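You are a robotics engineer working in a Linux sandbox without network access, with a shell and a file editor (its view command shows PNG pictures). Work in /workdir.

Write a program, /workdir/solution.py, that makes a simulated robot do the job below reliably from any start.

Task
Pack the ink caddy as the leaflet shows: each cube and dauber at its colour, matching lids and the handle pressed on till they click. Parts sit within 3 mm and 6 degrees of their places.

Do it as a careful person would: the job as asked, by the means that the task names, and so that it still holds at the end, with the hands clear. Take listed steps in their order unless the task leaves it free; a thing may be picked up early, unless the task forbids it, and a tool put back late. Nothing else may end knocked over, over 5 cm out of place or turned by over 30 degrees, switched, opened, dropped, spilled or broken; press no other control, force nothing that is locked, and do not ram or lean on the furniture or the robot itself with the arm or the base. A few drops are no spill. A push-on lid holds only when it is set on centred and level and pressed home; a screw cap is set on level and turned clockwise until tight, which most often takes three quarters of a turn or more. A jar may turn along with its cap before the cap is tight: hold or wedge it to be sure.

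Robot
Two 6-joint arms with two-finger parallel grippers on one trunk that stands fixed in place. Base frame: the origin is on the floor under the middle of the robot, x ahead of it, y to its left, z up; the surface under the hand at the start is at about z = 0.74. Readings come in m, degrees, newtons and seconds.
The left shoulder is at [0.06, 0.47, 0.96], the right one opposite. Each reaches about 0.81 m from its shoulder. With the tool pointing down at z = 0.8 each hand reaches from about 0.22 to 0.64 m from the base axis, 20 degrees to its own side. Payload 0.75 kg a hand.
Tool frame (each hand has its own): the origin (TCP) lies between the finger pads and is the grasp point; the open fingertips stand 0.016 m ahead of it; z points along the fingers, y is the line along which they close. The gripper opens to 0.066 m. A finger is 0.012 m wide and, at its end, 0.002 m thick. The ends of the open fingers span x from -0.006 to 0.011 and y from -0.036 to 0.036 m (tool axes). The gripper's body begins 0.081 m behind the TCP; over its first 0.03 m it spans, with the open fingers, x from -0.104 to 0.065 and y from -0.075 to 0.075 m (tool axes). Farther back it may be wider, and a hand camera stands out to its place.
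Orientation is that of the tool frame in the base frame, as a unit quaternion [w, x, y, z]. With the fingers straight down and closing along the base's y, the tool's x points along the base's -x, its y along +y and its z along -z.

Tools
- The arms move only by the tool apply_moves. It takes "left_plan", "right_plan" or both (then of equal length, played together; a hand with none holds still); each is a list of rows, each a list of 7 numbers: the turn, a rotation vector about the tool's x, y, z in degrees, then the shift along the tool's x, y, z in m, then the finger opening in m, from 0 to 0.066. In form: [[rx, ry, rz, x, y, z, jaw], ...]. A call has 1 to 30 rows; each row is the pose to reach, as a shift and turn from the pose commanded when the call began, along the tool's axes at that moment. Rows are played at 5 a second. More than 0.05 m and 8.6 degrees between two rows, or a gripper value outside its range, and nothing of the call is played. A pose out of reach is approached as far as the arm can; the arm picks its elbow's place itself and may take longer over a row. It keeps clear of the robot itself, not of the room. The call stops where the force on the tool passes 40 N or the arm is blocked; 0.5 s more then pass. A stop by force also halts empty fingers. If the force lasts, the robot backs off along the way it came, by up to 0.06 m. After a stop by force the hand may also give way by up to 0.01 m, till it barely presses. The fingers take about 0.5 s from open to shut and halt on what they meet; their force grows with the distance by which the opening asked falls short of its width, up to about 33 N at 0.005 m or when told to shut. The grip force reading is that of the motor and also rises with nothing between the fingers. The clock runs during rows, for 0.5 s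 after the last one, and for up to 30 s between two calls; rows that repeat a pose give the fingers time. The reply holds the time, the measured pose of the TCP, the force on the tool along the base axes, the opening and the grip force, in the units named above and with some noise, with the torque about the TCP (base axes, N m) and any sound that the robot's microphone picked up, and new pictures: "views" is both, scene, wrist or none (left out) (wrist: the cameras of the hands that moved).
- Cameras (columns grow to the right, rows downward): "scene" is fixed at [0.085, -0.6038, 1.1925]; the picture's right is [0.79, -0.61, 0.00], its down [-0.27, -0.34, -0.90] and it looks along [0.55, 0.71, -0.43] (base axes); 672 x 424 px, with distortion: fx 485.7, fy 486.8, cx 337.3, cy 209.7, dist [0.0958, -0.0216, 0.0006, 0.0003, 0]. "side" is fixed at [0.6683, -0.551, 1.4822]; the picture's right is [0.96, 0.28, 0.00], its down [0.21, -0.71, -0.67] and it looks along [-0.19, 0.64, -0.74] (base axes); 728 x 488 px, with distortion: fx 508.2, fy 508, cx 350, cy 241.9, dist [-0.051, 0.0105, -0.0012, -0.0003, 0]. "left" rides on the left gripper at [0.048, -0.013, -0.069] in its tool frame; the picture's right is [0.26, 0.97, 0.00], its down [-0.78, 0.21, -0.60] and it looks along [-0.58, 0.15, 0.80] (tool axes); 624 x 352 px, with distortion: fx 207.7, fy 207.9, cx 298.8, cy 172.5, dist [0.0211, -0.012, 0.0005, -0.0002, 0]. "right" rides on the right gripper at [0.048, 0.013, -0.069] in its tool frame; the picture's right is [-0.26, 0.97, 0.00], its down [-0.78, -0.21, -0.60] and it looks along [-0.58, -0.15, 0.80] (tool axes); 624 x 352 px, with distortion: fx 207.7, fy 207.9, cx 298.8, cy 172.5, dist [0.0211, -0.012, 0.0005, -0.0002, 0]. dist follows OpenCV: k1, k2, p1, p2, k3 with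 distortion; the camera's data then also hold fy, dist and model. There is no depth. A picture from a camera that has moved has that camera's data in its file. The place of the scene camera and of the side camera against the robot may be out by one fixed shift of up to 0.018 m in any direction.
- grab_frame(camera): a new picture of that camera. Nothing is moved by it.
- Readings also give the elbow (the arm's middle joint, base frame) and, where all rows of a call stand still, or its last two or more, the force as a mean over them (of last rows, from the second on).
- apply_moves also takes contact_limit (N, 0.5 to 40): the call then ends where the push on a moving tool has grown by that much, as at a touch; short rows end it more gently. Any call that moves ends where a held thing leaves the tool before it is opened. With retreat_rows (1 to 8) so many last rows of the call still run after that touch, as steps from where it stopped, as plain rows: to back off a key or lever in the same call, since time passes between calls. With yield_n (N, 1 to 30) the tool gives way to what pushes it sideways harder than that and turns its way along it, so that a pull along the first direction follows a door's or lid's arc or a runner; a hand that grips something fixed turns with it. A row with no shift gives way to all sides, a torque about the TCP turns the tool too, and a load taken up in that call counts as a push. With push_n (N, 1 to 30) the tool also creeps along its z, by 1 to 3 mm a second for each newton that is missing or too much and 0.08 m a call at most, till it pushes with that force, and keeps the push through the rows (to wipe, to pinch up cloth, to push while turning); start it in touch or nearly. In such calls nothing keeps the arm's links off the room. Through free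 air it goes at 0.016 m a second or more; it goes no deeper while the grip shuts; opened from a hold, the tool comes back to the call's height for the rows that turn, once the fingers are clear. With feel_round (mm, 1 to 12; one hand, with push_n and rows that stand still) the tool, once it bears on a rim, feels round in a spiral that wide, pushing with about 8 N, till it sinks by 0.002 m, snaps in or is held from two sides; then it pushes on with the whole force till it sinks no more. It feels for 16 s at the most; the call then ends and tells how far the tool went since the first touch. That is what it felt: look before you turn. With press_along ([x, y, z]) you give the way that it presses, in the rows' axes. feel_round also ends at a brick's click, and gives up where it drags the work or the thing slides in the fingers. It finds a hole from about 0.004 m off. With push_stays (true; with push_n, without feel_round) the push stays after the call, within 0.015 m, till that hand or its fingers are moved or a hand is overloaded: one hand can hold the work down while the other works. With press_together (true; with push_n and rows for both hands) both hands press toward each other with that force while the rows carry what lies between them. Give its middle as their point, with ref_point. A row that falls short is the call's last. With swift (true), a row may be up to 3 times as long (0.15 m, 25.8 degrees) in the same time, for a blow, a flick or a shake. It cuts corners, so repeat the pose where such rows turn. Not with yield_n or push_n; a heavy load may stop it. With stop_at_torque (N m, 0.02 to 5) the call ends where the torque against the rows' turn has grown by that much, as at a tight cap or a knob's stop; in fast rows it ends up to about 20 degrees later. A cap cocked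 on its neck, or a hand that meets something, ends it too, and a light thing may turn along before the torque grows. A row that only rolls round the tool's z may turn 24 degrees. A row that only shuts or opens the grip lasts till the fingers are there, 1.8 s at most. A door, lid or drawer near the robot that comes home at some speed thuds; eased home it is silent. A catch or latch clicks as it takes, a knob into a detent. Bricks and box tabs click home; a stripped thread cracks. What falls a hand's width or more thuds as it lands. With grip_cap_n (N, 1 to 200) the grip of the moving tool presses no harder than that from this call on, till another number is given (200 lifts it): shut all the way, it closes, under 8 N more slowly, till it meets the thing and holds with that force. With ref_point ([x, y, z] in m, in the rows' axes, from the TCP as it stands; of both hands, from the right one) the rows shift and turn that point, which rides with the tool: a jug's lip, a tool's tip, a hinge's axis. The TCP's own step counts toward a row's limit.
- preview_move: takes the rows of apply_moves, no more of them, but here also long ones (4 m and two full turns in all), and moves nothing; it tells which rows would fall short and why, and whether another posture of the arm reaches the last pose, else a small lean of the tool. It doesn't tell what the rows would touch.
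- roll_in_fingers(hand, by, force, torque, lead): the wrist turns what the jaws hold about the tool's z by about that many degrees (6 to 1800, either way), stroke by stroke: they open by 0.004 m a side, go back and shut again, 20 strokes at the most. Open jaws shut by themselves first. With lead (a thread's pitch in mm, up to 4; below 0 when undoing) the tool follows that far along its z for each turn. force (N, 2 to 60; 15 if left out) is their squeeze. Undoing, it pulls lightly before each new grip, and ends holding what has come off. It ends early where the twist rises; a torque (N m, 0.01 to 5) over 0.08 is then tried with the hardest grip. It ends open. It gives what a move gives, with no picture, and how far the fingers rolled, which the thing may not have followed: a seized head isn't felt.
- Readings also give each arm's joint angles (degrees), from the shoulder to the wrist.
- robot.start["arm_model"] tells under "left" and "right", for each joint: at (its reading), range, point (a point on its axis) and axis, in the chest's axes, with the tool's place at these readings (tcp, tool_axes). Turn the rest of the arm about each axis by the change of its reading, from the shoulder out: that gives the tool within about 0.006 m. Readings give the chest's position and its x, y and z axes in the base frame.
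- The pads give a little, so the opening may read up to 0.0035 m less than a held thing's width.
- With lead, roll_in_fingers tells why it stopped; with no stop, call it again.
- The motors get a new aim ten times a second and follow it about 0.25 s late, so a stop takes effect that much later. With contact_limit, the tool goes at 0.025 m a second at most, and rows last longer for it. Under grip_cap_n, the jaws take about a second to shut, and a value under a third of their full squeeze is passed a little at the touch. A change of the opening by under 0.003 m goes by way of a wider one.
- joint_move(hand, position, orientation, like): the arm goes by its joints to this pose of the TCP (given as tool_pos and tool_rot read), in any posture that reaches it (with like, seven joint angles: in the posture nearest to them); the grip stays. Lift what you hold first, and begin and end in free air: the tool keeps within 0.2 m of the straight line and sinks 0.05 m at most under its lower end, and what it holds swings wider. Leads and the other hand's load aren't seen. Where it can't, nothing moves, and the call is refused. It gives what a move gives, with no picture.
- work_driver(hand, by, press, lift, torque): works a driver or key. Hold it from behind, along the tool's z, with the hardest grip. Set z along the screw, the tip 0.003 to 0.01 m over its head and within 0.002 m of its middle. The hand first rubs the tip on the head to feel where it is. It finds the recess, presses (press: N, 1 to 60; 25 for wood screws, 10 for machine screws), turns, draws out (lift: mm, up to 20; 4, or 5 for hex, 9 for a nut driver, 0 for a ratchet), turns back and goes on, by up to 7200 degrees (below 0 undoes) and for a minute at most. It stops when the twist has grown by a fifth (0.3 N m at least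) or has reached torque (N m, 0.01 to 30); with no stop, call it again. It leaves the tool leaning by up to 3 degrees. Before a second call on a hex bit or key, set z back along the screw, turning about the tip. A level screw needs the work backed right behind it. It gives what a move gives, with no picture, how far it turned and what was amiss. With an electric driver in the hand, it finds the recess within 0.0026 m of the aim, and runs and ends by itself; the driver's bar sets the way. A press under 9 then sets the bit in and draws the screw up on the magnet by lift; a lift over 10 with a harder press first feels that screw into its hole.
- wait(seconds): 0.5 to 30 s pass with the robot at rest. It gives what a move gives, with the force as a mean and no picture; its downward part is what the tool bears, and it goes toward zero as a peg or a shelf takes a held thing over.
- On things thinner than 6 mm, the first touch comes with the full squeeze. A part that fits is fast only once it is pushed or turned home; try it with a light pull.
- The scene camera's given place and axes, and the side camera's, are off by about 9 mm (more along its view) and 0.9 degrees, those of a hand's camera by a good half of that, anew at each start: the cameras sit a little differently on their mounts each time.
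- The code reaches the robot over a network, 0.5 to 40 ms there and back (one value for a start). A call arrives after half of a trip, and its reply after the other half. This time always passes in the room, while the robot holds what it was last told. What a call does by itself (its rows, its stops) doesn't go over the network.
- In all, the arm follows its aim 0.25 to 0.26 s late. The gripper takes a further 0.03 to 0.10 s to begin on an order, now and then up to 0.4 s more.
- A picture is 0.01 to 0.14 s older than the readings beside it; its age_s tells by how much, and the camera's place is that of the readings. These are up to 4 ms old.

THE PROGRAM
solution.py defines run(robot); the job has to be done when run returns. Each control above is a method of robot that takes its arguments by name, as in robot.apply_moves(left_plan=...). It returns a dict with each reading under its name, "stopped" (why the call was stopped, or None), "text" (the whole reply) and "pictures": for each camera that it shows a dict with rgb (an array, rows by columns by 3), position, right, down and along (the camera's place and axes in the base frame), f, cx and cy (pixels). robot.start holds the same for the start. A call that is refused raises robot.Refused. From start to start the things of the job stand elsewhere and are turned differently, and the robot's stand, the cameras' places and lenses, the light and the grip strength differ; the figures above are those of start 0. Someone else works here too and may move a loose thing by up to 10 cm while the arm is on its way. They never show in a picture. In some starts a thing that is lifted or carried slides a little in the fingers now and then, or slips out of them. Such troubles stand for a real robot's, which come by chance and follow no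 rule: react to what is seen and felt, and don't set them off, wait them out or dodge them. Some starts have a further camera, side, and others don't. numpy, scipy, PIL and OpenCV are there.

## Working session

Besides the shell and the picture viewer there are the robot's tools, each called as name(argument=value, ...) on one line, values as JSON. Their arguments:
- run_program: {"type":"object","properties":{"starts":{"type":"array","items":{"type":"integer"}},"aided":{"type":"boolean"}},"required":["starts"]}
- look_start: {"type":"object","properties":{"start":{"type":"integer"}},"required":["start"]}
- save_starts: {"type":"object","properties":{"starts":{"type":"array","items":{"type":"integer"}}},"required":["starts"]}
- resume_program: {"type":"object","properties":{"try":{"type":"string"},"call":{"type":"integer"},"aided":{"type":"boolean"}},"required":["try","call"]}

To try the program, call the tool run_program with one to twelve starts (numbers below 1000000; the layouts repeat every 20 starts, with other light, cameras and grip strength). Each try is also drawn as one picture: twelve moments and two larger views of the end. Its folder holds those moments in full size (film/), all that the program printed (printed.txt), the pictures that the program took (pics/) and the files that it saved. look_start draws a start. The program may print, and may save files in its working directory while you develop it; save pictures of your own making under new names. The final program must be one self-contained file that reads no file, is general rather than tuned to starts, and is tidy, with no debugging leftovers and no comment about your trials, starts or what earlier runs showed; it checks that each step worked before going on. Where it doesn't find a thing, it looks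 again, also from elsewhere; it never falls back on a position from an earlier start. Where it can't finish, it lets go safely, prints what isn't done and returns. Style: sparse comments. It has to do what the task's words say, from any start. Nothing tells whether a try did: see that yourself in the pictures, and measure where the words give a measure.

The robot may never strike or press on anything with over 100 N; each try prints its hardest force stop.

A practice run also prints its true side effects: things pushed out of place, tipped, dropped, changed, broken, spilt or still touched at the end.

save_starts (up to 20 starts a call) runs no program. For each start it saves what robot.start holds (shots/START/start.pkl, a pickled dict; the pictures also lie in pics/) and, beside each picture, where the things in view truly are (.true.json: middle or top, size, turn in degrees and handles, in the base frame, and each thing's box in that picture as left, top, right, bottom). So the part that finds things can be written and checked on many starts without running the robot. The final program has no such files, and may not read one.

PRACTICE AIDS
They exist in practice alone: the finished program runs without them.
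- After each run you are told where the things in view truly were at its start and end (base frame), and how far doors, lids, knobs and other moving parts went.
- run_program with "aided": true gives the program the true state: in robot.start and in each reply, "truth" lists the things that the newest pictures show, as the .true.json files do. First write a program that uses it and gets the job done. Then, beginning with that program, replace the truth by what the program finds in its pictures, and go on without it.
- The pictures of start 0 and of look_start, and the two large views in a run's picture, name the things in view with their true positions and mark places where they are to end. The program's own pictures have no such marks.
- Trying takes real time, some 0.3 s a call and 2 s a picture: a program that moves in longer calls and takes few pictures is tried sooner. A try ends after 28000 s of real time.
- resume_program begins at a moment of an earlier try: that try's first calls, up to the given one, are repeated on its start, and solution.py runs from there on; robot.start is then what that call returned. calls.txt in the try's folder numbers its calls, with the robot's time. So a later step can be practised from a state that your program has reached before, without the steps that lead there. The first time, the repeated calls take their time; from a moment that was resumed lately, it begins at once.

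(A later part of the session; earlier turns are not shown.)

```bash
cd /workdir && cat src/a_geometry.py src/b_vision.py src/c_caddy.py
```

```text
"""Packs the ink caddy in the leaflet's order: cubes, lids, daubers, handle.

The caddy is drawn into reach of both arms. All poses come from fitting the edges of
simple models to the wrist pictures; the caddy also serves to calibrate the arms.
"""
import itertools
from contextlib import suppress
from copy import copy

import cv2
import numpy as np
from scipy.optimize import least_squares, linear_sum_assignment
from scipy.spatial.transform import Rotation

rad, deg, norm = np.radians, np.degrees, np.linalg.norm
MM = 0.001
X, Y, Z = np.eye(3)
CORNERS = np.array(list(itertools.product((-1, 1), repeat=3)))
TABLE = 0.74


# ---------------------------------------------------------------- geometry

def frame(R=np.eye(3), p=(0, 0, 0)):
    """A pose, or a stack of poses."""
    T = np.zeros((*np.broadcast_shapes(np.shape(R)[:-2], np.shape(p)[:-1]), 4, 4))
    T[..., :3, :3], T[..., :3, 3], T[..., 3, 3] = R, p, 1
    return T


def shift(x=0, y=0, z=0):
    return frame(p=(x, y, z))


def inv(T):
    R = T[..., :3, :3].swapaxes(-1, -2)
    return frame(R, -(R @ T[..., :3, 3:])[..., 0])


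def apply(T, points):
    if T.ndim > 2:
        return points @ T[..., :3, :3].swapaxes(-1, -2) + T[..., None, :3, 3]
    return np.asarray(points) @ T[:3, :3].T + T[:3, 3]


def moved(T, step):
    return frame(T[..., :3, :3], T[..., :3, 3] + step)


def about(axis):
    """The function that gives the rotations about this axis."""
    cross = np.cross(np.eye(3), axis)

    def rotation(angle):
        angle = np.asarray(angle)[..., None, None]
        return np.eye(3) + np.sin(angle) * cross + (1 - np.cos(angle)) * (cross @ cross)
    return rotation


ry, rz = about(Y), about(Z)


def turn(vector):
    return cv2.Rodrigues(np.asarray(vector, float))[0]


def turn_of(R):
    return Rotation.from_matrix(R).as_rotvec()


def twist(x):
    return frame(turn(x[:3]), x[3:6])


def twist_of(T):
    return np.r_[turn_of(T[:3, :3]), T[:3, 3]]


def apart(A, B):
    """The distance between two poses, and the angle in degrees."""
    change = twist_of(inv(A) @ B)
    return norm(change[3:]), deg(norm(change[:3]))


def flat(x, y, yaw=0.0, z=TABLE):
    return frame(rz(yaw), (x, y, z))


def yaw_of(T):
    return np.arctan2(T[1, 0], T[0, 0])


def tilt_of(T):
    return deg(np.arccos(np.clip(T[2, 2], -1, 1)))


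def unit(v):
    v = np.asarray(v, float)
    return v / np.sqrt(v * v @ np.ones((v.shape[-1], 1)) + 1e-24)


def largest(v):
    return np.maximum(np.maximum(v[..., 0], v[..., 1]), v[..., 2])


def wrap(angle, period=2 * np.pi):
    return (angle + period / 2) % period - period / 2


def spread(degrees, millimetres):
    """Standard deviations of a twist."""
    return np.r_[rad(np.broadcast_to(degrees, 3)), MM * np.broadcast_to(millimetres, 3)]


def pointing(position, heading=0.0, lean=0.0):
    """Tool pose with the fingers down, leaning by so many degrees toward the heading."""
    return frame(rz(rad(heading)) @ ry(np.pi - rad(lean)), position)


class Box:
    def __init__(self, pose, half):
        self.pose, self.half = pose, np.asarray(half, float)

    def placed(self, T):
        return Box(T @ self.pose, self.half)

    def distance(self, points):
        beyond = abs((points - self.pose[:3, 3]) @ self.pose[:3, :3]) - self.half
        return np.sqrt(np.maximum(beyond, 0) ** 2 @ np.ones(3)) + np.minimum(largest(beyond), 0)

    def hides(self, points, eye, margin=0.0):
        """Whether the box lies between each point and the eye."""
        start = (points - self.pose[:3, 3]) @ self.pose[:3, :3]
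        way = (eye - points) @ self.pose[:3, :3] + 1e-12
        middle, span = -start / way, (self.half + margin) / abs(way)
        enter, leave = largest(middle - span), -largest(-middle - span)
        return (enter < leave) & (leave > 0) & (enter < 1)

    def crust(self, step):
        """Points on the surface, at most a step apart."""
        grid = np.stack(np.meshgrid(*[np.linspace(-1, 1, int(2 * half / step) + 2) for half in self.half]), -1).reshape(-1, 3)
        return apply(self.pose, grid[abs(grid).max(1) == 1] * self.half)

    @property
    def corners(self):
        return apply(self.pose, CORNERS * self.half)


def block(half_x, half_y, bottom, top, x=0.0, y=0.0):
    """An upright box, given in millimetres."""
    return Box(shift(x * MM, y * MM, (bottom + top) / 2 * MM), np.array([half_x, half_y, (top - bottom) / 2]) * MM)


# ---------------------------------------------------------------- kinematics

SIDE, OTHER = {"left": 1, "right": -1}, {"left": "right", "right": "left"}
UPPER_ARM, BEND, FOREARM, HAND = np.hypot(0.0596, 0.3), np.arctan2(0.0596, 0.3), 0.3, 0.1997
LOWEST, HIGHEST = rad([-170, -60, 26, -120, 9, -168]), rad([170, 67, 150, 120, 120, 168])


def shoulder(hand):
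    return np.array([0.06, 0.47 * SIDE[hand], 0.96])


def bearing(hand, spot):
    x, y, _ = spot - shoulder(hand)
    return deg(np.arctan2(y, x))


def forward(hand, q):
    s = -SIDE[hand]
    waist = rz(s * q[0])
    forearm = waist @ ry(q[1] + q[2])
    R = forearm @ rz(s * q[3]) @ ry(q[4]) @ rz(s * q[5])
    upper = waist @ ry(q[1] + BEND)[:, 2] * UPPER_ARM
    return frame(R, shoulder(hand) + upper + forearm[:, 2] * FOREARM + R[:, 2] * HAND)


def inverse(hand, T):
    """Joint angles for tool poses; beyond reach, those of the nearly stretched arm."""
    s = -SIDE[hand]
    x, y, z = np.moveaxis(T[..., :3, 3] - T[..., :3, 2] * HAND - shoulder(hand), -1, 0)
    c = np.clip((x * x + y * y + z * z - UPPER_ARM ** 2 - FOREARM ** 2) / (2 * UPPER_ARM * FOREARM), -1, 0.985)
    bend, waist = np.arccos(c), np.arctan2(y, x)
    upper = np.arctan2(np.hypot(x, y), z) - np.arctan2(FOREARM * np.sin(bend), UPPER_ARM + FOREARM * c)
    M = (rz(waist) @ ry(upper + bend)).swapaxes(-1, -2) @ T[..., :3, :3]
    return np.stack([s * waist, upper - BEND, bend + BEND, s * np.arctan2(M[..., 1, 2], M[..., 0, 2]),
                     np.arccos(np.clip(M[..., 2, 2], -1, 1)), s * np.arctan2(M[..., 2, 1], -M[..., 2, 0])], -1)


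def jacobian(hand, q):
    """Twist of the tool, in its own frame, for each joint."""
    back = inv(forward(hand, q))
    return np.array([twist_of(back @ forward(hand, q + step)) for step in np.eye(6) * 1e-6]).T / 1e-6


def joints_read(hand, reply):
    """Joint angles from both the joints' and the tool's readings."""
    q = rad(reply[f"{hand}_joint angles"])[[0, 1, 3, 4, 5, 6]]
    w, x, y, z = reply[f"{hand}_tool_rot"]
    read = frame(Rotation.from_quat([x, y, z, w]).as_matrix(), reply[f"{hand}_tool_pos"])
    J = jacobian(hand, q) / spread(0.06, 0.1)[:, None]
    miss = twist_of(inv(forward(hand, q)) @ read) / spread(0.06, 0.1)
    return q + np.linalg.solve(J.T @ J + np.eye(6) / rad(0.045) ** 2, J.T @ miss)


def nominal_mount(hand):
    s = SIDE[hand]
    along = unit([-0.5756, 0.1522 * s, 0.8034])
    right = unit(np.cross(along, Z)) * np.sign(np.cross(along, Z)[1])
    return frame(np.c_[right, np.cross(along, right), along], (0.048, -0.013 * s, -0.069))


# ---------------------------------------------------------------- pictures and edge fitting

DARK = -np.ones(3) / np.sqrt(3)
HUES = {"red": (-5, 12, 0.36), "orange": (22, 6, 0.56), "yellow": (48, 10, 0.45),
        "green": (114, 24, 0.25), "blue": (217, 14, 0.35), "purple": (265, 18, 0.3)}

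# ranges of hue, saturation and brightness, relative to the caddy's white
SHADES = {"walnut": (2, 36, 0.22, 0.8, 0.03, 0.75), "wood": (17, 52, 0.22, 0.63, 0.08, 9), "black": (-360, 360, -1, 2, -1, 0.38),
          "label": (-360, 360, -1, 0.26, 0.3, 9), "paper": (-360, 360, -1, 0.1, 0.5, 9),
          "table": (148, 202, 0.07, 0.3, 0.2, 9), "felt": (205, 260, 0.04, 0.25, 0.2, 0.75)}
SHADES.update({name: (hue - by, hue + by, least, 2, 0.12, 9) for name, (hue, by, least) in HUES.items()})
SHADES.update({"pale " + name: (hue - by, hue + by + 5, 0.4 * least + 0.1, 2, 0.12, 9) for name, (hue, by, least) in HUES.items()})
GLARING = {"pale orange", "pale yellow"}


def sample(image, pixels):
    grid = np.asarray(pixels, np.float32)
    values = cv2.remap(image, grid.reshape(len(grid), -1, 2), None, cv2.INTER_LINEAR)
    return values.reshape(*grid.shape[:-1], *image.shape[2:])


class View:
    """An undistorted wrist picture, with the joint angles and the opening at which it was taken."""

    def __init__(self, picture, hand, q, opening):
        self.hand, self.q, self.opening = hand, q, opening
        self.focal = np.array([picture["f"], picture.get("fy", picture["f"])])
        self.middle = np.array([picture["cx"], picture["cy"]])
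        rgb = cv2.GaussianBlur(np.float32(picture["rgb"]), (0, 0), 0.55)
        lens = np.array([[self.focal[0], 0, self.middle[0]], [0, self.focal[1], self.middle[1]], [0, 0, 1]])
        grid, _ = cv2.initUndistortRectifyMap(lens, np.float64(picture.get("dist", np.zeros(5))), None, lens, rgb.shape[1::-1], cv2.CV_32FC2)
        self.rgb = np.maximum(cv2.remap(rgb, grid, None, cv2.INTER_CUBIC, borderMode=cv2.BORDER_REPLICATE), 0)
        self.free = 255 * np.uint8(((grid > 1) & (grid < np.array(rgb.shape[1::-1]) - 2)).all(2))
        self.pose = self.tool = self.white = None
        self.shades = {}

    def pixels(self, points):
        """Projects points given in the camera's frame."""
        return points[..., :2] / np.maximum(points[..., 2:], MM) * self.focal + self.middle

    def project(self, points):
        return self.pixels((points - self.pose[:3, 3]) @ self.pose[:3, :3])

    def on_plane(self, pixel, heights):
        ray = self.pose[:3, :3] @ np.r_[(pixel - self.middle) / self.focal, 1]
        return self.pose[:3, 3] + np.multiply.outer((heights - self.pose[2, 3]) / min(ray[2], -0.02), ray)

    def usable(self, pixels):
        return sample(self.free, pixels) > 252

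    def shows(self, points):
        return self.usable(self.project(np.atleast_2d(points)))

    def shade(self, name):
        """How well each pixel has this colour, from 0 to 255. An overexposed channel counts as the brightest."""
        if name not in self.shades:
            balanced = self.rgb / np.float32(self.white)
            balanced = np.where(self.rgb > 251, largest(balanced)[..., None], balanced)
            hue, saturation, value = cv2.split(cv2.cvtColor(balanced, cv2.COLOR_RGB2HSV))
            hue[hue > 310] -= 360
            limits, degree = list(SHADES[name]), 255.0
            if name in GLARING:
                glare = self.rgb[..., 0] > 249
                limits[:3] = limits[0] + 5 * glare, limits[1] + 15 * glare, limits[2] - 0.1 * glare
            for level, low, high, soft in zip((hue, saturation, value), limits[::2], limits[1::2], (4, 0.08, 0.1)):
                degree = degree * np.clip(0.5 + np.minimum(level - low, high - level) / soft, 0, 1)
            self.shades[name] = np.uint8(degree)
        return self.shades[name]

    def has(self, name, pixels):
        return sample(self.shade(name), pixels) / 255

    def patches(self, name, tile):
        """Middle and area of each patch of this colour, cut into tiles of so many pixels."""
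        mask = np.uint8(self.shade(name) & self.free > 127)
        mask = cv2.morphologyEx(cv2.morphologyEx(mask, cv2.MORPH_CLOSE, np.ones((5, 5))), cv2.MORPH_OPEN, np.ones((3, 3)))
        mask[::tile] = mask[:, ::tile] = 0
        _, _, stats, middles = cv2.connectedComponentsWithStats(mask)
        return list(zip(middles[1:], stats[1:, cv2.CC_STAT_AREA]))


def table_grid(cell):
    return np.meshgrid(np.arange(0.12, 0.9, cell), np.arange(-0.6, 0.7, cell))


def match_pattern(image, cell, pattern, size, yaws):
    """The best place of a pattern in a picture of the table from above, for each yaw; the best of these first."""
    x, y = table_grid(cell)
    a, b = np.meshgrid(*[np.arange(-size, size + 1) * cell] * 2)
    matches = []
    for yaw in rad(yaws):
        kernel = pattern(a * np.cos(yaw) + b * np.sin(yaw), b * np.cos(yaw) - a * np.sin(yaw))
        score = cv2.filter2D(np.float32(image), -1, np.float32(kernel), borderType=cv2.BORDER_CONSTANT)
        best = np.unravel_index(score.argmax(), score.shape)
        matches.append((score[best], flat(x[best], y[best], yaw)))
    return [pose for _, pose in sorted(matches, key=lambda match: -match[0])]


def edge_rows(points, along, inward, contrast):
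    """Edge samples: place, direction, the way to the inner side, and the colour step going in."""
    return np.concatenate(np.broadcast_arrays(*map(np.atleast_2d, (points, along, inward, contrast))), 1).astype(float)


def edges_at(T, edges):
    return edge_rows(apply(T, edges[:, :3]), edges[:, 3:6] @ T[:3, :3].T, edges[:, 6:9] @ T[:3, :3].T, edges[:, 9:])


def line_edge(a, b, inward, contrast, count):
    a, b = np.asarray(a, float), np.asarray(b, float)
    return edge_rows(a + (b - a) * ((np.arange(count) + 0.8) / (count + 0.6))[:, None], unit(b - a), inward, contrast)


def circle_edge(centre, radius, contrast, count=16):
    a = np.arange(count) * 2 * np.pi / count
    out = np.c_[np.cos(a), np.sin(a), 0 * a]
    return edge_rows(centre + radius * out, np.cross(Z, out), -out, contrast)


def square_edges(centre, half_x, half_y, contrast, count):
    corners = centre + np.array([[1, 1, 0], [-1, 1, 0], [-1, -1, 0], [1, -1, 0]]) * [half_x, half_y, 0]
    return np.vstack([line_edge(a, b, unit(centre - (a + b) / 2), contrast, count)
                      for a, b in zip(corners, np.roll(corners, -1, 0))])


def match_edges(view, T, edges, reach):
    """Seeks each edge across its line. Gives which are in view, their normals, the place found and its strength."""
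    points = apply(T, edges[:, :3])
    at = view.pixels(points)
    along = view.pixels(points + 1e-4 * edges[:, 3:6] @ T[:3, :3].T) - at
    inward = view.pixels(points + 1e-4 * edges[:, 6:9] @ T[:3, :3].T) - at
    normal = unit(along[:, ::-1] * [-1, 1])
    normal *= np.where((normal * inward).sum(1) < 0, -1, 1)[:, None]
    steps = np.arange(-reach - 1, reach + 1.1, 0.5)
    track = at[:, None] + normal[:, None] * steps[:, None]
    colours = sample(view.rgb, track)
    outer, inner = colours[:, :3].mean(1) + 20, colours[:, -3:].mean((1, 2))
    gain = np.clip(110 / (inner + 10), 1, 3)[:, None] * outer.mean(1, keepdims=True) / outer
    level = (colours * (gain * edges[:, 9:])[:, None]).sum(2)
    free = view.usable(track)
    slope = level[:, 2:] - level[:, :-2]
    before, here, after = slope[:, :-2], slope[:, 1:-1], slope[:, 2:]
    peaks = (here >= before) & (here >= after) & (here > 2.5) & free[:, :-4] & free[:, 4:]
    merit = peaks * np.sqrt(np.maximum(here, 0)) * np.exp(-0.5 * (steps[2:-2] / (0.7 * reach)) ** 2)
    pick = np.arange(len(edges)), merit.argmax(1)
    a, b, c = before[pick], here[pick], after[pick]
    offset = steps[2:-2][pick[1]] + 0.25 * (a - c) / np.minimum(a - 2 * b + c, -1e-6)
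    seen = free[:, len(steps) // 2] & (points[:, 2] > 0.015)
    return seen, normal, at + normal * offset[:, None], np.where(peaks[pick] & seen, b, 0)


class Fit:
    """A fitted pose, with the share and number of the model's visible edge samples that lie on real edges."""

    def __init__(self, pose, share=0.0, count=0.0, information=None, hidden=0.0):
        self.pose, self.share, self.count, self.information, self.hidden = pose, share, count, information, hidden


def fit_pose(views, model, pose, sigma, reaches=(6, 4, 3, 2, 2), others=(), prior=None):
    """Refines a pose on the views. The model gives its edge samples for an eye in its own frame."""
    prior = inv(pose if prior is None else prior)
    fit = Fit(pose)
    for reach in reaches:
        rows, misses, strengths, visible, hidden = [], [], [], 0, 0
        for view in views:
            eye = view.pose[:3, 3]
            edges = model(apply(inv(pose), eye))
            for box in others:
                behind = box.hides(apply(pose, edges[:, :3]), eye, MM)
                edges, hidden = edges[~behind], hidden + behind.sum()
            if not len(edges):
                continue
            T = inv(view.pose) @ pose
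            seen, normal, found, strength = match_edges(view, T, edges, reach)
            visible += seen.sum()
            use = strength > 0
            points, normal = edges[use, :3], normal[use]
            local = apply(T, points)
            at = view.pixels(local)
            by_shift = np.stack([((view.pixels(local + 1e-5 * T[:3, k]) - at) * normal).sum(1) for k in range(3)], 1) / 1e-5
            rows.append(np.c_[np.cross(points, by_shift), by_shift])
            misses.append(((found[use] - at) * normal).sum(1))
            strengths.append(np.minimum(strength[use] / 10, 1))
        if sum(map(len, misses)) < 8:
            return Fit(pose)
        J, miss, strength = np.vstack(rows), np.concatenate(misses), np.concatenate(strengths)
        off, step = twist_of(prior @ pose), np.zeros(6)
        for scale in np.array([0.5, 0.3, 0.2, 0.2]) * reach:
            weight = strength / (1 + ((miss - J @ step) / scale) ** 2) ** 2 / (0.4 * reach) ** 2
            information = J.T @ (J * weight[:, None])
            step = np.linalg.solve(information + np.diag(sigma ** -2.0), J.T @ (weight * miss) - off / sigma ** 2)
        pose = pose @ twist(step)
        count = (strength * np.exp(-0.5 * ((miss - J @ step) / 0.7) ** 2)).sum()
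        fit = Fit(pose, count / visible, count, information, hidden / (hidden + visible))
    return fit


# ---------------------------------------------------------------- the caddy

PITCH, DECK, SPINE, POCKET_FLOOR = 56 * MM, 20 * MM, 32 * MM, 14 * MM
SLOTS = [(column, row) for row in (1, -1) for column in (-1, 0, 1)]
CADDY_BOXES = [block(100, 82, 0, 20), block(98, 29, 20, 32)]


def pocket(slot, height=POCKET_FLOOR):
    return np.array([slot[0] * PITCH, slot[1] * 51 * MM, height])


def colour_bar(slot):
    return np.array([slot[0] * PITCH, slot[1] * 74.5 * MM, DECK])


def hole(slot, height=SPINE):
    return np.array([slot[0] * PITCH, slot[1] * 15 * MM, height])


def caddy_marks():
    rows = []
    for slot in SLOTS:
        rows += [square_edges(pocket(slot, DECK), 17.1 * MM, 17.1 * MM, DARK, 5), circle_edge(hole(slot), 11.3 * MM, DARK)]
        for s in (-1, 1):
            middle = colour_bar(slot) + s * 3.5 * MM * Y
            rows += [line_edge(middle - 13 * MM * X, middle + 13 * MM * X, -s * Y, DARK, 4),
                     edge_rows(colour_bar(slot) + s * 14.9 * MM * X, Y, -s * X, DARK)]
    for s in (-1, 1):
        rows += [square_edges(np.array([s * 87 * MM, 0, SPINE]), 5.25 * MM, 7.25 * MM, DARK, 2),
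                 line_edge((-0.09, s * 0.08, DECK), (0.09, s * 0.08, DECK), s * Y, DARK, 14)]
        rows += [line_edge((s * 0.098, t * 0.035, DECK), (s * 0.098, t * 0.075, DECK), s * X, DARK, 4) for t in (-1, 1)]
    return np.vstack(rows)


CADDY_MARKS = caddy_marks()


def caddy_edges(eye):
    behind = CADDY_BOXES[1].hides(CADDY_MARKS[:, :3], eye, 1.5 * MM)
    return CADDY_MARKS[~behind | (CADDY_MARKS[:, 2] > DECK + MM)]


def band_pass(image, valid):
    def blur(sigma):
        return cv2.GaussianBlur(image * valid, (0, 0), sigma) / (cv2.GaussianBlur(valid, (0, 0), sigma) + 1e-3)
    return np.tanh(3 * (blur(0.8) - blur(5))) * valid


def caddy_pattern(u, v):
    u, v = abs(u), abs(v)
    across = np.minimum(u, abs(u - PITCH))
    dark = (across < 0.017) & (abs(v - 0.051) < 0.017) | (np.hypot(across, v - 0.015) < 0.011)
    dark |= (across < 0.015) & (abs(v - 0.0745) < 0.0035)
    pattern = np.float32(np.where((u > 0.098) | (v > 0.08), -0.6, -1.0 * dark))
    return band_pass(pattern, np.ones_like(pattern))


def seek_caddy(view, last):
    """Finds the caddy anywhere in a view, turned by no more than a right angle from its last pose."""
    x, y = table_grid(3 * MM)
    pixels = view.project(np.stack([x, y, 0 * x + TABLE + 0.024], -1))
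    image = band_pass(np.log(sample(view.rgb.min(2), pixels) + 12), np.float32(view.usable(pixels)))
    guesses = match_pattern(image, 3 * MM, caddy_pattern, 46, deg(yaw_of(last)) + np.arange(-90, 90, 5))

    def best_fit(poses):
        fits = [fit_pose([view], caddy_edges, pose, spread(4, 15), (8, 6, 5, 4, 3, 2, 2)) for pose in poses]
        return max(fits, key=lambda fit: fit.count)
    # most of the pattern also fits one pocket further along
    pose = best_fit(guesses[:6]).pose
    return best_fit([pose @ shift(column * PITCH) for column in (0, -1, 1)])


def caddy_white(views, poses):
    """The caddy's white, from the spots that are not overexposed. The spine's side lies in a warm shade."""
    deck = [(u, v, 20) for u in (-88, -28, 28, 88) for v in (-72, -60, -45, 45, 60, 72)] + [(u, 0, 32) for u in (-72, -28, 28, 72)]
    lit, shaded = [], []
    for view, pose in zip(views, poses):
        side = [(u, 29 * np.sign(apply(inv(pose), view.pose[:3, 3])[1]), 26) for u in range(-75, 76, 30)]
        for colours, spots in ((lit, deck), (shaded, side)):
            spots = apply(pose, np.array(spots) * MM)
            colours += list(sample(view.rgb, view.project(spots))[view.shows(spots)])
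    colours = np.array(lit + [colour / (1.04, 1, 0.95) for colour in shaded])
    usable = colours[np.argsort(colours.max(1))[:max(6, (colours.max(1) < 245).sum())]]
    return np.median(usable / usable.mean(1, keepdims=True), 0) * np.median(np.mean(lit, 1))


def read_slots(views, caddy):
    """Which slot has which colour, from the bars and rings printed on the caddy."""
    ring = circle_edge(np.zeros(3), 10 * MM, DARK, 8)[:, :3]
    votes = np.zeros((6, 6))
    for view, (i, colour), (j, slot) in itertools.product(views, enumerate(HUES), enumerate(SLOTS)):
        marks = apply(caddy, np.r_[colour_bar(slot) + np.outer(np.linspace(-10, 10, 8) * MM, X), hole(slot) + ring])
        votes[i, j] += view.has("pale " + colour, view.project(marks)) @ view.shows(marks)
    return {colour: SLOTS[j] for colour, j in zip(HUES, linear_sum_assignment(-votes)[1])}


# ---------------------------------------------------------------- the mats and the leaflet

MAT = 9 * MM
LIGHT = unit([1, 0.5, 0])
RACK, SOCKETS = block(14, 116, 9, 21.3, 70), [block(13.8, 12.1, 9, 24.5, 67.8, y) for y in (-87, 87)]
RACK_HOLES = np.array([(70, y, 21.3) for y in range(-100, 101, 40)]) * MM
LEAFLET = Box(frame(ry(rad(28))) @ shift(0.01, 0, 0.149), (0.014, 0.215, 0.155))


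def top_edges(box, contrast, count):
    return square_edges(box.pose[:3, 3] + box.half * Z, *box.half[:2], contrast, count)


class Mat:
    """A felt mat with the wooden holders that are fixed on it."""

    def __init__(self, felt, holders, marks):
        self.felt, self.holders, self.pose = felt, holders, None
        self.marks = np.vstack([top_edges(felt, DARK, 25), *marks])

    def edges(self, eye):
        return self.marks


def both_mats():
    holes = [circle_edge(spot, 8.5 * MM, DARK, 10) for spot in RACK_HOLES]
    return {"left": Mat(block(91.3, 129.5, -20, 9), [RACK], [top_edges(RACK, LIGHT, 14), *holes]),
            "right": Mat(block(96.5, 130, -20, 9), SOCKETS, [top_edges(box, LIGHT, 5) for box in SOCKETS])}


def against_table(views, name, height):
    """A picture from above that is 1 where the views show this colour and -1 where they show the table."""
    x, y = table_grid(4 * MM)
    total, count = 0, 0.5
    for view in views:
        pixels = view.project(np.stack([x, y, 0 * x + TABLE + height], -1))
        table, free = view.has("table", pixels), view.usable(pixels)
        total, count = total + free * (view.has(name, pixels) * (1 - table) - table), count + free
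    return total / count


def seek_mat(views, hand):
    def pattern(u, v):
        outside = np.maximum(abs(u) - 0.094, abs(v) - 0.13)
        return -np.sign(outside) * (abs(outside) < 0.02)
    image = against_table(views, "felt", MAT) * (SIDE[hand] * table_grid(4 * MM)[1] > 0)
    return match_pattern(image, 4 * MM, pattern, 45, np.arange(-44, 45, 2))[0]


def seek_leaflet(views):
    def pattern(u, v):
        return np.where((u > 0) & (abs(v) < 0.21), 1, -1) * (abs(u) < 0.016) * (abs(v) < 0.226)
    return match_pattern(against_table(views, "paper", 0), 4 * MM, pattern, 60, np.arange(-30, 31, 1.5))[0]
```

```bash
cd /workdir && cat src/d_hand.py src/e_calibration.py src/f_parts.py
```

```text
# ---------------------------------------------------------------- the gripper

OPEN = 0.066
TIP = np.array([3.5, 0, 16]) * MM
WEDGE = np.array([[-1.5, 0, 16], [8.5, 0, 16], [8.5, 1.8, 16], [-1.5, 1.8, 16], [-27, 7.2, -55], [19, 7, -50],
                  [19.5, 26.5, -39], [-27, 25, -55]]) * MM
KNUCKLE = np.array([[22.5 + 7.6 * np.cos(a), y, -52.3 + 7.6 * np.sin(a)]
                    for a in rad(range(0, 360, 20)) for y in (6.8, 24.5)]) * MM
ROOT = np.array([[x, y, z] for x, z in ((23, -50), (23, -76), (-25, -58), (-10, -76)) for y in (6.8, 24.5)]) * MM


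def on_finger(points, side, opening):
    return (np.asarray(points) + Y * opening / 2) * [1, side, 1]


def shell(low, high, step):
    """Points on the sides and the front of a box, given in millimetres."""
    ticks = [np.linspace(a, b, int((b - a) / by) + 2) for a, b, by in zip(low, high, (step, step, 40))]
    points = np.stack(np.meshgrid(*ticks), -1).reshape(-1, 3)
    return points[((points == low) | (points == high))[:, :2].any(1) | (points[:, 2] == high[2])] * MM


RIBS = np.r_[WEDGE[:4], [WEDGE[2:4].mean(0)]], np.r_[WEDGE[4:], [WEDGE[6:].mean(0)]]
FINGER = np.vstack([*(RIBS[0] + share * (RIBS[1] - RIBS[0]) for share in np.linspace(0, 1, 9) ** 1.4), KNUCKLE[::5], ROOT])
# the finger rail, the bracket, the camera and the wrist, each with a margin
BODY = np.vstack([shell((-30, -79, -105), (30, 79, -72), 16), shell((-108, -31, -115), (-40, 31, -77), 16),
                  shell((38, -30, -90), (70, 30, -56), 16), shell((-36, -36, -235), (36, 36, -125), 40)])


def gripper(opening):
    return np.vstack([on_finger(FINGER, 1, opening), on_finger(FINGER, -1, opening), BODY])


def upward(tool):
    """The steepest way out between the fingers."""
    return unit(Z - tool[..., 2:3, 1] * tool[..., :3, 1])


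def finger_edges(opening):
    rows = []
    for side in (1, -1):
        far, near, outer, far_root, near_root = on_finger(np.r_[WEDGE[:3], [[-0.0234, 0.00615, -0.045],
                                                                           [0.01664, 0.0203, -0.025]]], side, opening)
        rows += [line_edge(far, far_root, [1, side, 0], DARK, 24), line_edge(outer, near_root, [-1, -side, 0], DARK, 14),
                 line_edge(far + MM * X, near - MM * X, -Z, DARK, 3)]
    return np.vstack(rows)


def paint(view, points, margin):
    """Takes the outline of points, given in the camera's frame, out of the usable picture."""
    corners = np.clip(view.pixels(points), -5000, 5000)
    hull = cv2.convexHull(corners.round().astype(np.int32))
    cv2.fillConvexPoly(view.free, hull, 0)
    cv2.polylines(view.free, [hull], True, 0, 2 * margin + 1)


def hide_fingers(view, mount):
    for side in (1, -1):
        for piece, margin in ((WEDGE, 2), (KNUCKLE, 4), (ROOT, 6)):
            paint(view, apply(inv(mount), on_finger(piece, side, view.opening)), margin)


def fit_fingers(view, hand):
    """The tool's pose in the camera's frame, from the outline of the empty fingers. It is sought with their inner edges levelled out."""
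    edges, nominal = finger_edges(view.opening), inv(nominal_mount(hand))
    view.pose, grey = np.eye(4), np.uint8(view.rgb.mean(2).clip(0, 255))
    levelled, best = copy(view), Fit(nominal)
    levelled.rgb = np.maximum(view.rgb, np.float32(1.6 * np.median(grey[grey <= cv2.threshold(grey, 0, 255, cv2.THRESH_OTSU)[0]])))
    for step in sorted(itertools.product(np.arange(-12, 13, 6) * MM, repeat=3), key=norm):
        fit = fit_pose([levelled], lambda eye: edges, nominal @ shift(*step), spread(0.6, 5), (16, 12, 8, 5, 3, 2, 2), prior=nominal)
        best = max(best, fit, key=lambda f: f.share)
        if best.share > 0.88:
            break
    return fit_pose([view], lambda eye: edges, best.pose, spread(0.6, 5), (2, 2, 2), prior=nominal)


# ---------------------------------------------------------------- calibration

def whitening(fit, floor):
    covariance = np.linalg.inv(fit.information + np.diag(spread(10, 50) ** -2.0)) + np.diag(floor ** 2)
    return np.linalg.cholesky(np.linalg.inv(covariance)).T


class Calibration:
    """Joint offsets, hand shifts and camera mounts of both arms, from sightings of the fingers, the caddy and the mats."""

    def __init__(self):
        self.errors = {hand: np.zeros(15) for hand in SIDE}
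        self.mounts = {hand: nominal_mount(hand) for hand in SIDE}
        self.fingers, self.whites, self.sightings, self.places = {}, {}, [], {}
        self.dead_ends = {hand: [] for hand in SIDE}

    def tool(self, hand, q):
        return forward(hand, q + self.errors[hand][:6]) @ shift(*self.errors[hand][6:9])

    def joints(self, hand, T):
        return wrap(inverse(hand, T @ shift(*-self.errors[hand][6:9])) - self.errors[hand][:6])

    def place(self, view):
        view.tool = self.tool(view.hand, view.q)
        view.pose, view.white = view.tool @ self.mounts[view.hand], self.whites.get(view.hand)

    def add_fingers(self, hand, fit):
        self.fingers[hand] = fit.pose, whitening(fit, spread(0.15, 0.2))
        self.mounts[hand] = inv(fit.pose)

    def add_sighting(self, mark, view, fit):
        """Notes the sight of a thing that lies flat on the table, and has not moved since it was seen under this mark."""
        self.places.setdefault(mark, np.r_[fit.pose[:2, 3], yaw_of(fit.pose)])
        self.sightings.append((whitening(fit, spread(0.15, 0.5)), view.hand, view.q, inv(view.pose) @ fit.pose, mark))

    def pose_of(self, mark):
        return flat(*self.places[mark])

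    def miss(self, hand, q, seen, mark):
        return twist_of(inv(self.tool(hand, q) @ self.mounts[hand] @ seen) @ self.pose_of(mark))

    def agrees(self, mark):
        """Whether the sightings under a mark fit together, without a far shift of a hand."""
        misses = [self.miss(*sighting)[3:] for _, *sighting in self.sightings if sighting[-1] == mark]
        return norm([*misses, *(error[6:9] for error in self.errors.values())], axis=1).max() < 0.012

    def forget(self, mark):
        self.sightings = [sighting for sighting in self.sightings if sighting[-1] != mark]
        self.solve()

    def solve(self):
        def take(x):
            self.errors, self.places = dict(zip(SIDE, x[:30].reshape(2, 15))), dict(zip(self.places, x[30:].reshape(-1, 3)))
            self.mounts = {hand: twist(self.errors[hand][9:]) @ inv(self.fingers[hand][0]) for hand in SIDE}

        def misses(x):
            take(x)
            rows = [weight @ self.miss(*sighting) for weight, *sighting in self.sightings]
            for hand, error in self.errors.items():
                rows += [error[:6] / rad([1.5, 0.8, 0.8, 3, 2, 3]), error[6:9] / (3 * MM), self.fingers[hand][1] @ error[9:]]
            return np.concatenate(rows)

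        start = np.concatenate([*self.errors.values(), *self.places.values()])
        take(least_squares(misses, start, loss="soft_l1", f_scale=2, x_scale=0.01, ftol=1e-3).x)


# ---------------------------------------------------------------- the parts

def chroma(rgb):
    rgb = np.asarray(rgb, float)
    return rgb - rgb.mean(-1, keepdims=True)


PALETTE = {"red": (190, 45, 55), "orange": (220, 120, 45), "yellow": (220, 190, 45),
           "green": (70, 145, 65), "blue": (55, 120, 200), "purple": (120, 65, 170)}
TINT = {colour: unit(chroma(rgb)) for colour, rgb in PALETTE.items()}
WOOD, WALNUT = unit(chroma((200, 160, 115))), unit((-0.2, -0.7, -0.7))
FACES = np.array([X, Y, -X, -Y])


def stack_edges(eye, levels, contrast, corner=0.0):
    """Outline of a convex stack of squares, each given by its half width and height in millimetres."""
    half, z = np.array(levels).T * MM
    sides = [(FACES @ eye - half[i]) * (z[i + 1] - z[i]) + (eye[2] - z[i]) * (half[i] - half[i + 1]) > 0
             for i in range(len(z) - 1)]
    front = np.array([np.full(4, eye[2] < z[0]), *sides, np.full(4, eye[2] > z[-1])])
    rows = []
    for k, i in itertools.product(range(4), range(len(z))):
        out, along = FACES[k], FACES[(k + 1) % 4]
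        if front[i, k] != front[i + 1, k]:
            middle, end = out * half[i] + z[i] * Z, along * (half[i] - corner)
            rows.append(line_edge(middle - end, middle + end, unit(z.mean() * Z - middle), contrast, 7))
        if i and front[i, k] != front[i, (k + 1) % 4]:
            a, b = [(out + along) * (half[j] - corner) + z[j] * Z for j in (i - 1, i)]
            aside = unit(np.cross(Z, eye - a))
            aside *= np.sign(aside @ a)
            rows.append(line_edge(a + aside * corner, b + aside * corner, -aside, contrast, int(1 + (b - a)[2] / 0.0045)))
    return np.vstack(rows)


def box_edges(eye, box, contrast, counts):
    """Outline of an upright box, with so many samples on its edges along x, y and z."""
    centre, half, axes = box.pose[:3, 3], box.half, np.eye(3)
    rows = [np.zeros((0, 12))]
    for k, s, t in itertools.product(range(3), (1, -1), (1, -1)):
        i, j = (k + 1) % 3, (k + 2) % 3
        if counts[k] and (s * (eye - centre)[i] > half[i]) != (t * (eye - centre)[j] > half[j]):
            out, end = s * half[i] * axes[i] + t * half[j] * axes[j], half[k] * axes[k]
            rows.append(line_edge(centre + out - end, centre + out + end, -unit(out), contrast, counts[k]))
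    return np.vstack(rows)


def rod_edges(eye, radius, heights, contrast):
    toward, swing = np.arctan2(eye[1], eye[0]), np.arccos(min(radius / np.hypot(*eye[:2]), 1))
    outs = [np.array([np.cos(a), np.sin(a), 0]) for a in (toward - swing, toward + swing)]
    return np.vstack([edge_rows(out * radius + np.outer(heights, Z), Z, -out, contrast) for out in outs])


def arc_edges(eye, radius, height, inward, contrast, angles=(-50, -25, 0, 25, 50)):
    a = np.arctan2(eye[1], eye[0]) + rad(angles)
    out = np.c_[np.cos(a), np.sin(a), 0 * a]
    return edge_rows(out * radius + height * Z, np.cross(Z, out), inward, contrast)


def dome_edges(eye, radius, bottom, top, contrast):
    size = np.array([radius, radius, top - bottom])
    sight = (eye - bottom * Z) / size
    way, distance = unit(sight), norm(sight)
    across, a = unit(np.cross(way, Z)), rad(np.arange(0, 181, 18))[:, None]
    ball = way / distance + np.sqrt(max(1 - distance ** -2, 0)) * (np.cos(a) * across + np.sin(a) * np.cross(across, way))
    points, normals = ball * size + bottom * Z, unit(ball / size)
    return edge_rows(points, unit(np.cross(normals, eye - points)), -normals, contrast)


def face_spots(half, height, ticks):
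    """Points and normals on the four sides of a square prism, given in millimetres."""
    return np.array([[*(out * half + np.cross(Z, out) * tick + height * Z) * MM, *out] for out in FACES for tick in ticks])


def plate_spots(height, up, ticks):
    return np.array([[x * MM, y * MM, height * MM, 0, 0, up] for x in ticks for y in ticks])


def ring_spots(radius, height, rise=0):
    out = -circle_edge(np.zeros(3), 1, DARK, 8)[:, 6:9]
    return np.c_[(out * radius + height * Z) * MM, out * np.cos(rad(rise)) + Z * np.sin(rad(rise))]


def tilted(tilts, headings, spins):
    return np.array([rz(rad(h)) @ ry(rad(t)) @ rz(rad(s)) for t in tilts for h in headings for s in spins])


SPINS, COMPASS, PITCHES = range(0, 90, 15), range(0, 360, 15), np.arange(-180, 180, 7.5)


class Grasp:
    """The fingertips at x, z (millimetres) of a piece of a part, with the tool pitched from that piece's axis."""

    def __init__(self, pitch, x, z, width, piece=np.eye(4), overhung=False):
        self.pitch, self.width, self.piece, self.overhung = pitch, width, piece, overhung
        self.tool = piece @ pointing((x * np.sign(pitch) * MM, 0, z * MM), 0, pitch) @ shift(*-TIP)

    def way_out(self, tool):
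        return -tool[:3, 2] if self.overhung else upward(tool)

    def centred(self, hold):
        """The pads centre the piece and turn it square to them."""
        held = hold @ self.piece
        z = unit(held[:3, 2] * [1, 0, 1])
        return frame(np.c_[np.cross(Y, z), Y, z], held[:3, 3] * [1, 0, 1]) @ inv(self.piece)


class Part:
    """A thing to pack. Its frame has z up from the middle of its foot.

    pinch: where the fingertips go, by the tool's pitch; pitches: those with which it can be set in
    depth: how far it sinks into its place; marking: where else the caddy bears its colour
    slack: how far off its middle it may have been taken
    presses: the forces to try until it clicks
    skin: spots on its surface, by their colour
    attitudes: how it may lie, in groups; mishaps: how else, once it has been handled
    """

    sides, round, clicks, presses, pitches, slack, looseness, tile = 4, False, False, [], (-10, 38), [0], 1, 1000

    def __init__(self, colour=None):
        self.colour, self.shade, self.tint = colour, colour, TINT.get(colour)
        self.pose = self.place = self.marking = None
        self.lost, self.packed, self.handled, self.moves, self.doubts = True, False, False, 0, 0
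        self.spins = frame(rz(np.arange(self.sides) * 2 * np.pi / self.sides))
        self.crust = np.vstack([box.crust(6 * MM) for box in self.boxes])
        x, z = (np.interp(abs(PITCHES), list(self.pinch), values) for values in zip(*self.pinch.values()))
        self.grasps = [Grasp(*spot, self.width) for spot in zip(PITCHES, x, z)]

    def __str__(self):
        return " ".join(filter(None, (self.colour, type(self).__name__.lower())))

    @property
    def middle(self):
        return apply(self.pose, self.height / 2 * Z)

    def bright_edges(self, eye):
        """The edges that no shadow can imitate."""
        return self.edges(eye)

    def fit(self, views, pose, pivot, sigma, screens=()):
        """Fits the part's pose, which may shift and turn about the pivot's axes by some sigma."""
        inside = inv(pivot) @ pose

        def placed(model):
            return lambda eye: edges_at(inside, model(apply(inv(inside), eye)))
        rough = fit_pose(views, placed(self.bright_edges), pivot, 2 * sigma, (6, 4, 3, 2), screens)
        fine = fit_pose(views, placed(self.edges), rough.pose, sigma, (2, 2), screens, pivot)
        return Fit(fine.pose @ inside, np.sqrt(rough.share * fine.share), fine.count, hidden=fine.hidden)

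    def fit_held(self, views, tool, hold):
        """How the part sits between the fingertips, in which it may have slid and turned."""
        best, lead = Fit(hold), -np.inf
        down, pivot = -unit(tool[2, :3] * [1, 0, 1]), shift(*TIP)
        for along, sunk, angle in itertools.product(self.slack, (0, 3.5, -3.5, 7, -7, 10.5, -10.5), (0, 12, -12, 26, -26)):
            start = frame(ry(rad(angle)), TIP + sunk * MM * down) @ inv(pivot) @ hold @ shift(along * MM)
            odds = abs(along) / 80 + abs(sunk) / 120 + abs(angle) / 200
            if 1 - odds - abs(along) / 80 > lead:
                fit = self.fit(views, tool @ start, tool @ pivot, spread([1.5, 6, 1.5], [2.5, 0.7, 2.5]))
                if fit.share - odds > lead:
                    best, lead = Fit(inv(tool) @ fit.pose, fit.share), fit.share - odds
        return best

    def aside(self, caddy, tool):
        """How far beside its place it hovers, to show against the caddy's white."""
        return 12 * MM * tool[:3, 0]

    def solids(self, pose):
        return [box.placed(pose) for box in self.boxes]

    def like(self, pose, other):
        """Of the poses that look the same as this one, the nearest to the other."""
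        R = pose[:3, :3].T @ other[:3, :3]
        spin = np.arctan2(R[1, 0] - R[0, 1], R[0, 0] + R[1, 1])
        return pose @ frame(rz(spin if self.round else spin - wrap(spin, 2 * np.pi / self.sides)))

    def rests(self, spot):
        """Poses in which the part can be put down at a spot, upright or on its side."""
        turns = np.r_[tilted([0], [0], range(0, 360 // self.sides, 30)), tilted([90], range(0, 360, 30), [90])]
        middles = spot - np.outer(apply(frame(turns), self.hull - self.height / 2 * Z)[..., 2].min(1), Z)
        return frame(turns, middles - turns[..., 2] * self.height / 2)


class Cube(Part):
    width, height, depth = 33 * MM, 20 * MM, 6 * MM
    pinch = {0: (0, 7.8), 45: (0, 11), 135: (0, 11), 180: (0, 5)}
    boxes = [block(16.5, 16.5, 0, 13.2), block(14, 14, 13.2, 19.7)]
    hull = np.vstack([box.corners for box in boxes])
    painted = tinged = boxes[1]
    skin = {None: np.r_[plate_spots(19.7, 1, (-9, 0, 9)), face_spots(14, 15.5, (-7, 7))],
            "black": np.r_[face_spots(16.5, 9.5, (-11, 0, 11)), plate_spots(0, -1, (-10, 0, 10))]}
    attitudes = [tilted([0], [0], SPINS), tilted([20], range(0, 360, 30), SPINS), tilted([90], COMPASS, [0])]
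    mishaps = [tilted([45], range(0, 360, 30), SPINS), tilted([180], [0], SPINS)]

    def bright_edges(self, eye):
        pad = stack_edges(eye, [(14.05, 13.2), (14.05, 16.4), (12.1, 19.7)], self.tint)
        return pad[~block(16, 16, 0, 12.5).hides(pad[:, :3], eye)]

    def edges(self, eye):
        body = stack_edges(eye, [(16.4, 0), (16.5, 13.2)], DARK)
        return np.vstack([body[~block(14, 14, 13.2, 17).hides(body[:, :3], eye, 1.5 * MM)], self.bright_edges(eye)])

    def way_in(self, corner):
        """One corner dips into the pocket and slides to its walls; then the cube is levelled."""
        def tipped(along, up, tilt):
            pivot = corner * self.width / 2
            return frame(turn(np.cross(Z, corner) * rad(tilt)), pivot + (corner * along + Z * up) * MM) @ shift(*-pivot)
        return [(tipped(-2, 10, 5), 0 * Z), (tipped(-2, 3, 5), -5 * Z), (tipped(1.5, 3, 5), 0.5 * corner - 5 * Z),
                (tipped(1, 0, 0), 0.5 * corner - 6 * Z), (shift(), -8 * Z)]


class Lid(Part):
    width, height, depth, clicks, presses = 33.3 * MM, 10.6 * MM, 5.3 * MM, True, [15]
    pinch = {0: (0, 2.4), 45: (0, 5.8), 135: (0, 5.8), 180: (0, 8.2)}
    boxes = [block(16.4, 16.4, 0, 10.6)]
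    hull = boxes[0].corners
    painted = tinged = boxes[0]
    skin = {None: np.r_[plate_spots(10.6, 1, (-12.5, 12.5)), ring_spots(13.5, 10.6, 90), face_spots(16.4, 5, (-10, 0, 10)),
                        plate_spots(0, -1, (-11, 11)), ring_spots(6, 0, -90)],
            "label": ring_spots(7.5, 10.6, 90)}
    attitudes = [tilted([0], [0], SPINS), tilted([18], range(0, 360, 30), SPINS), tilted([180], [0], SPINS)]
    mishaps = [tilted([45], range(0, 360, 30), SPINS), tilted([90], COMPASS, [0]), tilted([155], range(0, 360, 30), SPINS)]

    def __init__(self, colour):
        super().__init__(colour)
        self.shade = "pale " + colour

    def edges(self, eye):
        outline = stack_edges(eye, [(16.4, 0), (16.4, 10.6)], self.tint, 2.3 * MM)
        if eye[2] < self.height + 0.15 * norm(eye):
            return outline
        return np.vstack([outline, circle_edge(self.height * Z, 10 * MM, unit(-self.tint - 0.7 * DARK))])

    def way_in(self, corner):
        return [(shift(z=8 * MM), 0 * Z), (shift(z=-MM), -3 * Z), (shift(z=-MM), -10 * Z)]


class Dauber(Part):
    width, height, depth, sides, round = 16 * MM, 48 * MM, 12 * MM, 24, True
    pinch = {0: (0, 30), 30: (0.5, 30), 45: (1.5, 30), 90: (5, 26), 135: (1.5, 20), 180: (0, 18)}
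    boxes = [block(7.3, 7.3, 0, 47)]
    hull = np.r_[ring_spots(7.8, 0), ring_spots(7.8, 42), ring_spots(3, 48)][:, :3]
    painted, tinged = block(7, 7, 29, 47), boxes[0]
    skin = {None: np.r_[plate_spots(48, 1, [0]), ring_spots(4.5, 46, 55), ring_spots(7.6, 41, 10), ring_spots(7.8, 32.5)],
            "wood": np.vstack([ring_spots(7.8, height) for height in (3, 10, 17, 24)])}
    attitudes = [tilted([0], [0], [0]), tilted([90], COMPASS, [0]), tilted([66], COMPASS, [0])]
    mishaps = [tilted([45], range(0, 360, 30), [0]), tilted([115], COMPASS, [0])]

    def edges(self, eye):
        endwise = abs(unit(eye - self.height / 2 * Z)[2])
        paint, wood = unit(self.tint - 0.6 * WOOD), unit(WOOD + 0.5 * endwise * DARK)
        body = np.linspace(3, 26, 1 + int(8 * np.sqrt(1 - endwise ** 2))) * MM
        return np.vstack([rod_edges(eye, 7.7 * MM, body, wood), rod_edges(eye, 7.8 * MM, [32 * MM], self.tint),
                          dome_edges(eye, 7.7 * MM, 41 * MM, 48 * MM, self.tint), arc_edges(eye, 7.8 * MM, 29 * MM, Z, paint),
                          arc_edges(eye, 7.5 * MM * np.sign(eye[2]), 0.5 * MM, Z, wood)])

    def aside(self, caddy, tool):
        return (-24 if self.place[0, 3] > 0 else 24) * MM * caddy[:3, 0]

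    def way_in(self, corner):
        return [(shift(z=16 * MM), 0 * Z), (shift(z=7 * MM), 0 * Z), (shift(), -3 * Z)]


class Handle(Part):
    width, height, depth, sides, clicks, presses, pitches = 16 * MM, 91 * MM, 12 * MM, 2, True, [14, 18, 22], (-16, 23)
    pinch = {0: (0, 77), 30: (0, 79)}
    boxes = [block(91.5, 7.5, 72, 90.5), block(4.7, 6.8, 0, 72, 87), block(4.7, 6.8, 0, 72, -87)]
    hull = np.vstack([box.corners for box in boxes])
    painted = tinged = boxes[0]
    slack, looseness, tile = [0, 6, -6, 12, -12, 18, -18], np.array([0.3, 0.3, 0.3, 1.2, 1.2, 1]), 15
    skin = {None: np.array([[x * MM, y * 7.5 * MM, (90.5 if y == 0 else 81) * MM, 0, y, y == 0] for x in range(-84, 85, 14) for y in (-1, 0, 1)]
                           + [[x * MM, y * 6.8 * MM, z * MM, 0, y, 0] for x in (-87, 87) for y in (-1, 1) for z in (25, 40, 55)])}
    attitudes, mishaps = [tilted([0], [0], range(0, 180, 4)), tilted([90], range(0, 360, 4), [90])], []

    def __init__(self):
        super().__init__()
        self.shade = "walnut"
        # where it lies flat or stands far away, it is taken by a leg
        leg = flat(87 * MM, 0, np.pi / 2, 0)
        self.grasps = [grasp for grasp in self.grasps if abs(grasp.pitch) <= 30]
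        self.grasps += [Grasp(way * pitch, (pitch - 20) / 20, 36, 10.4 * MM, leg, True) for way in (1, -1) for pitch in (45, 52, 60, 75, 90, 105)]

    def edges(self, eye):
        rows = []
        for box, counts in zip(self.boxes, [(24, 8, 4), (0, 0, 14), (0, 0, 14)]):
            edges = box_edges(eye, box, WALNUT, counts)
            for other in self.boxes:
                if other is not box:
                    edges = edges[~other.hides(edges[:, :3], eye, 1.5 * MM)]
            rows.append(edges)
        return np.vstack(rows)

    def aside(self, caddy, tool):
        return np.zeros(3)

    def way_in(self, corner):
        return [(shift(z=16 * MM), 0 * Z), (shift(z=10 * MM), -4 * Z), (shift(z=6 * MM), -10 * Z), (shift(), -10 * Z)]
```

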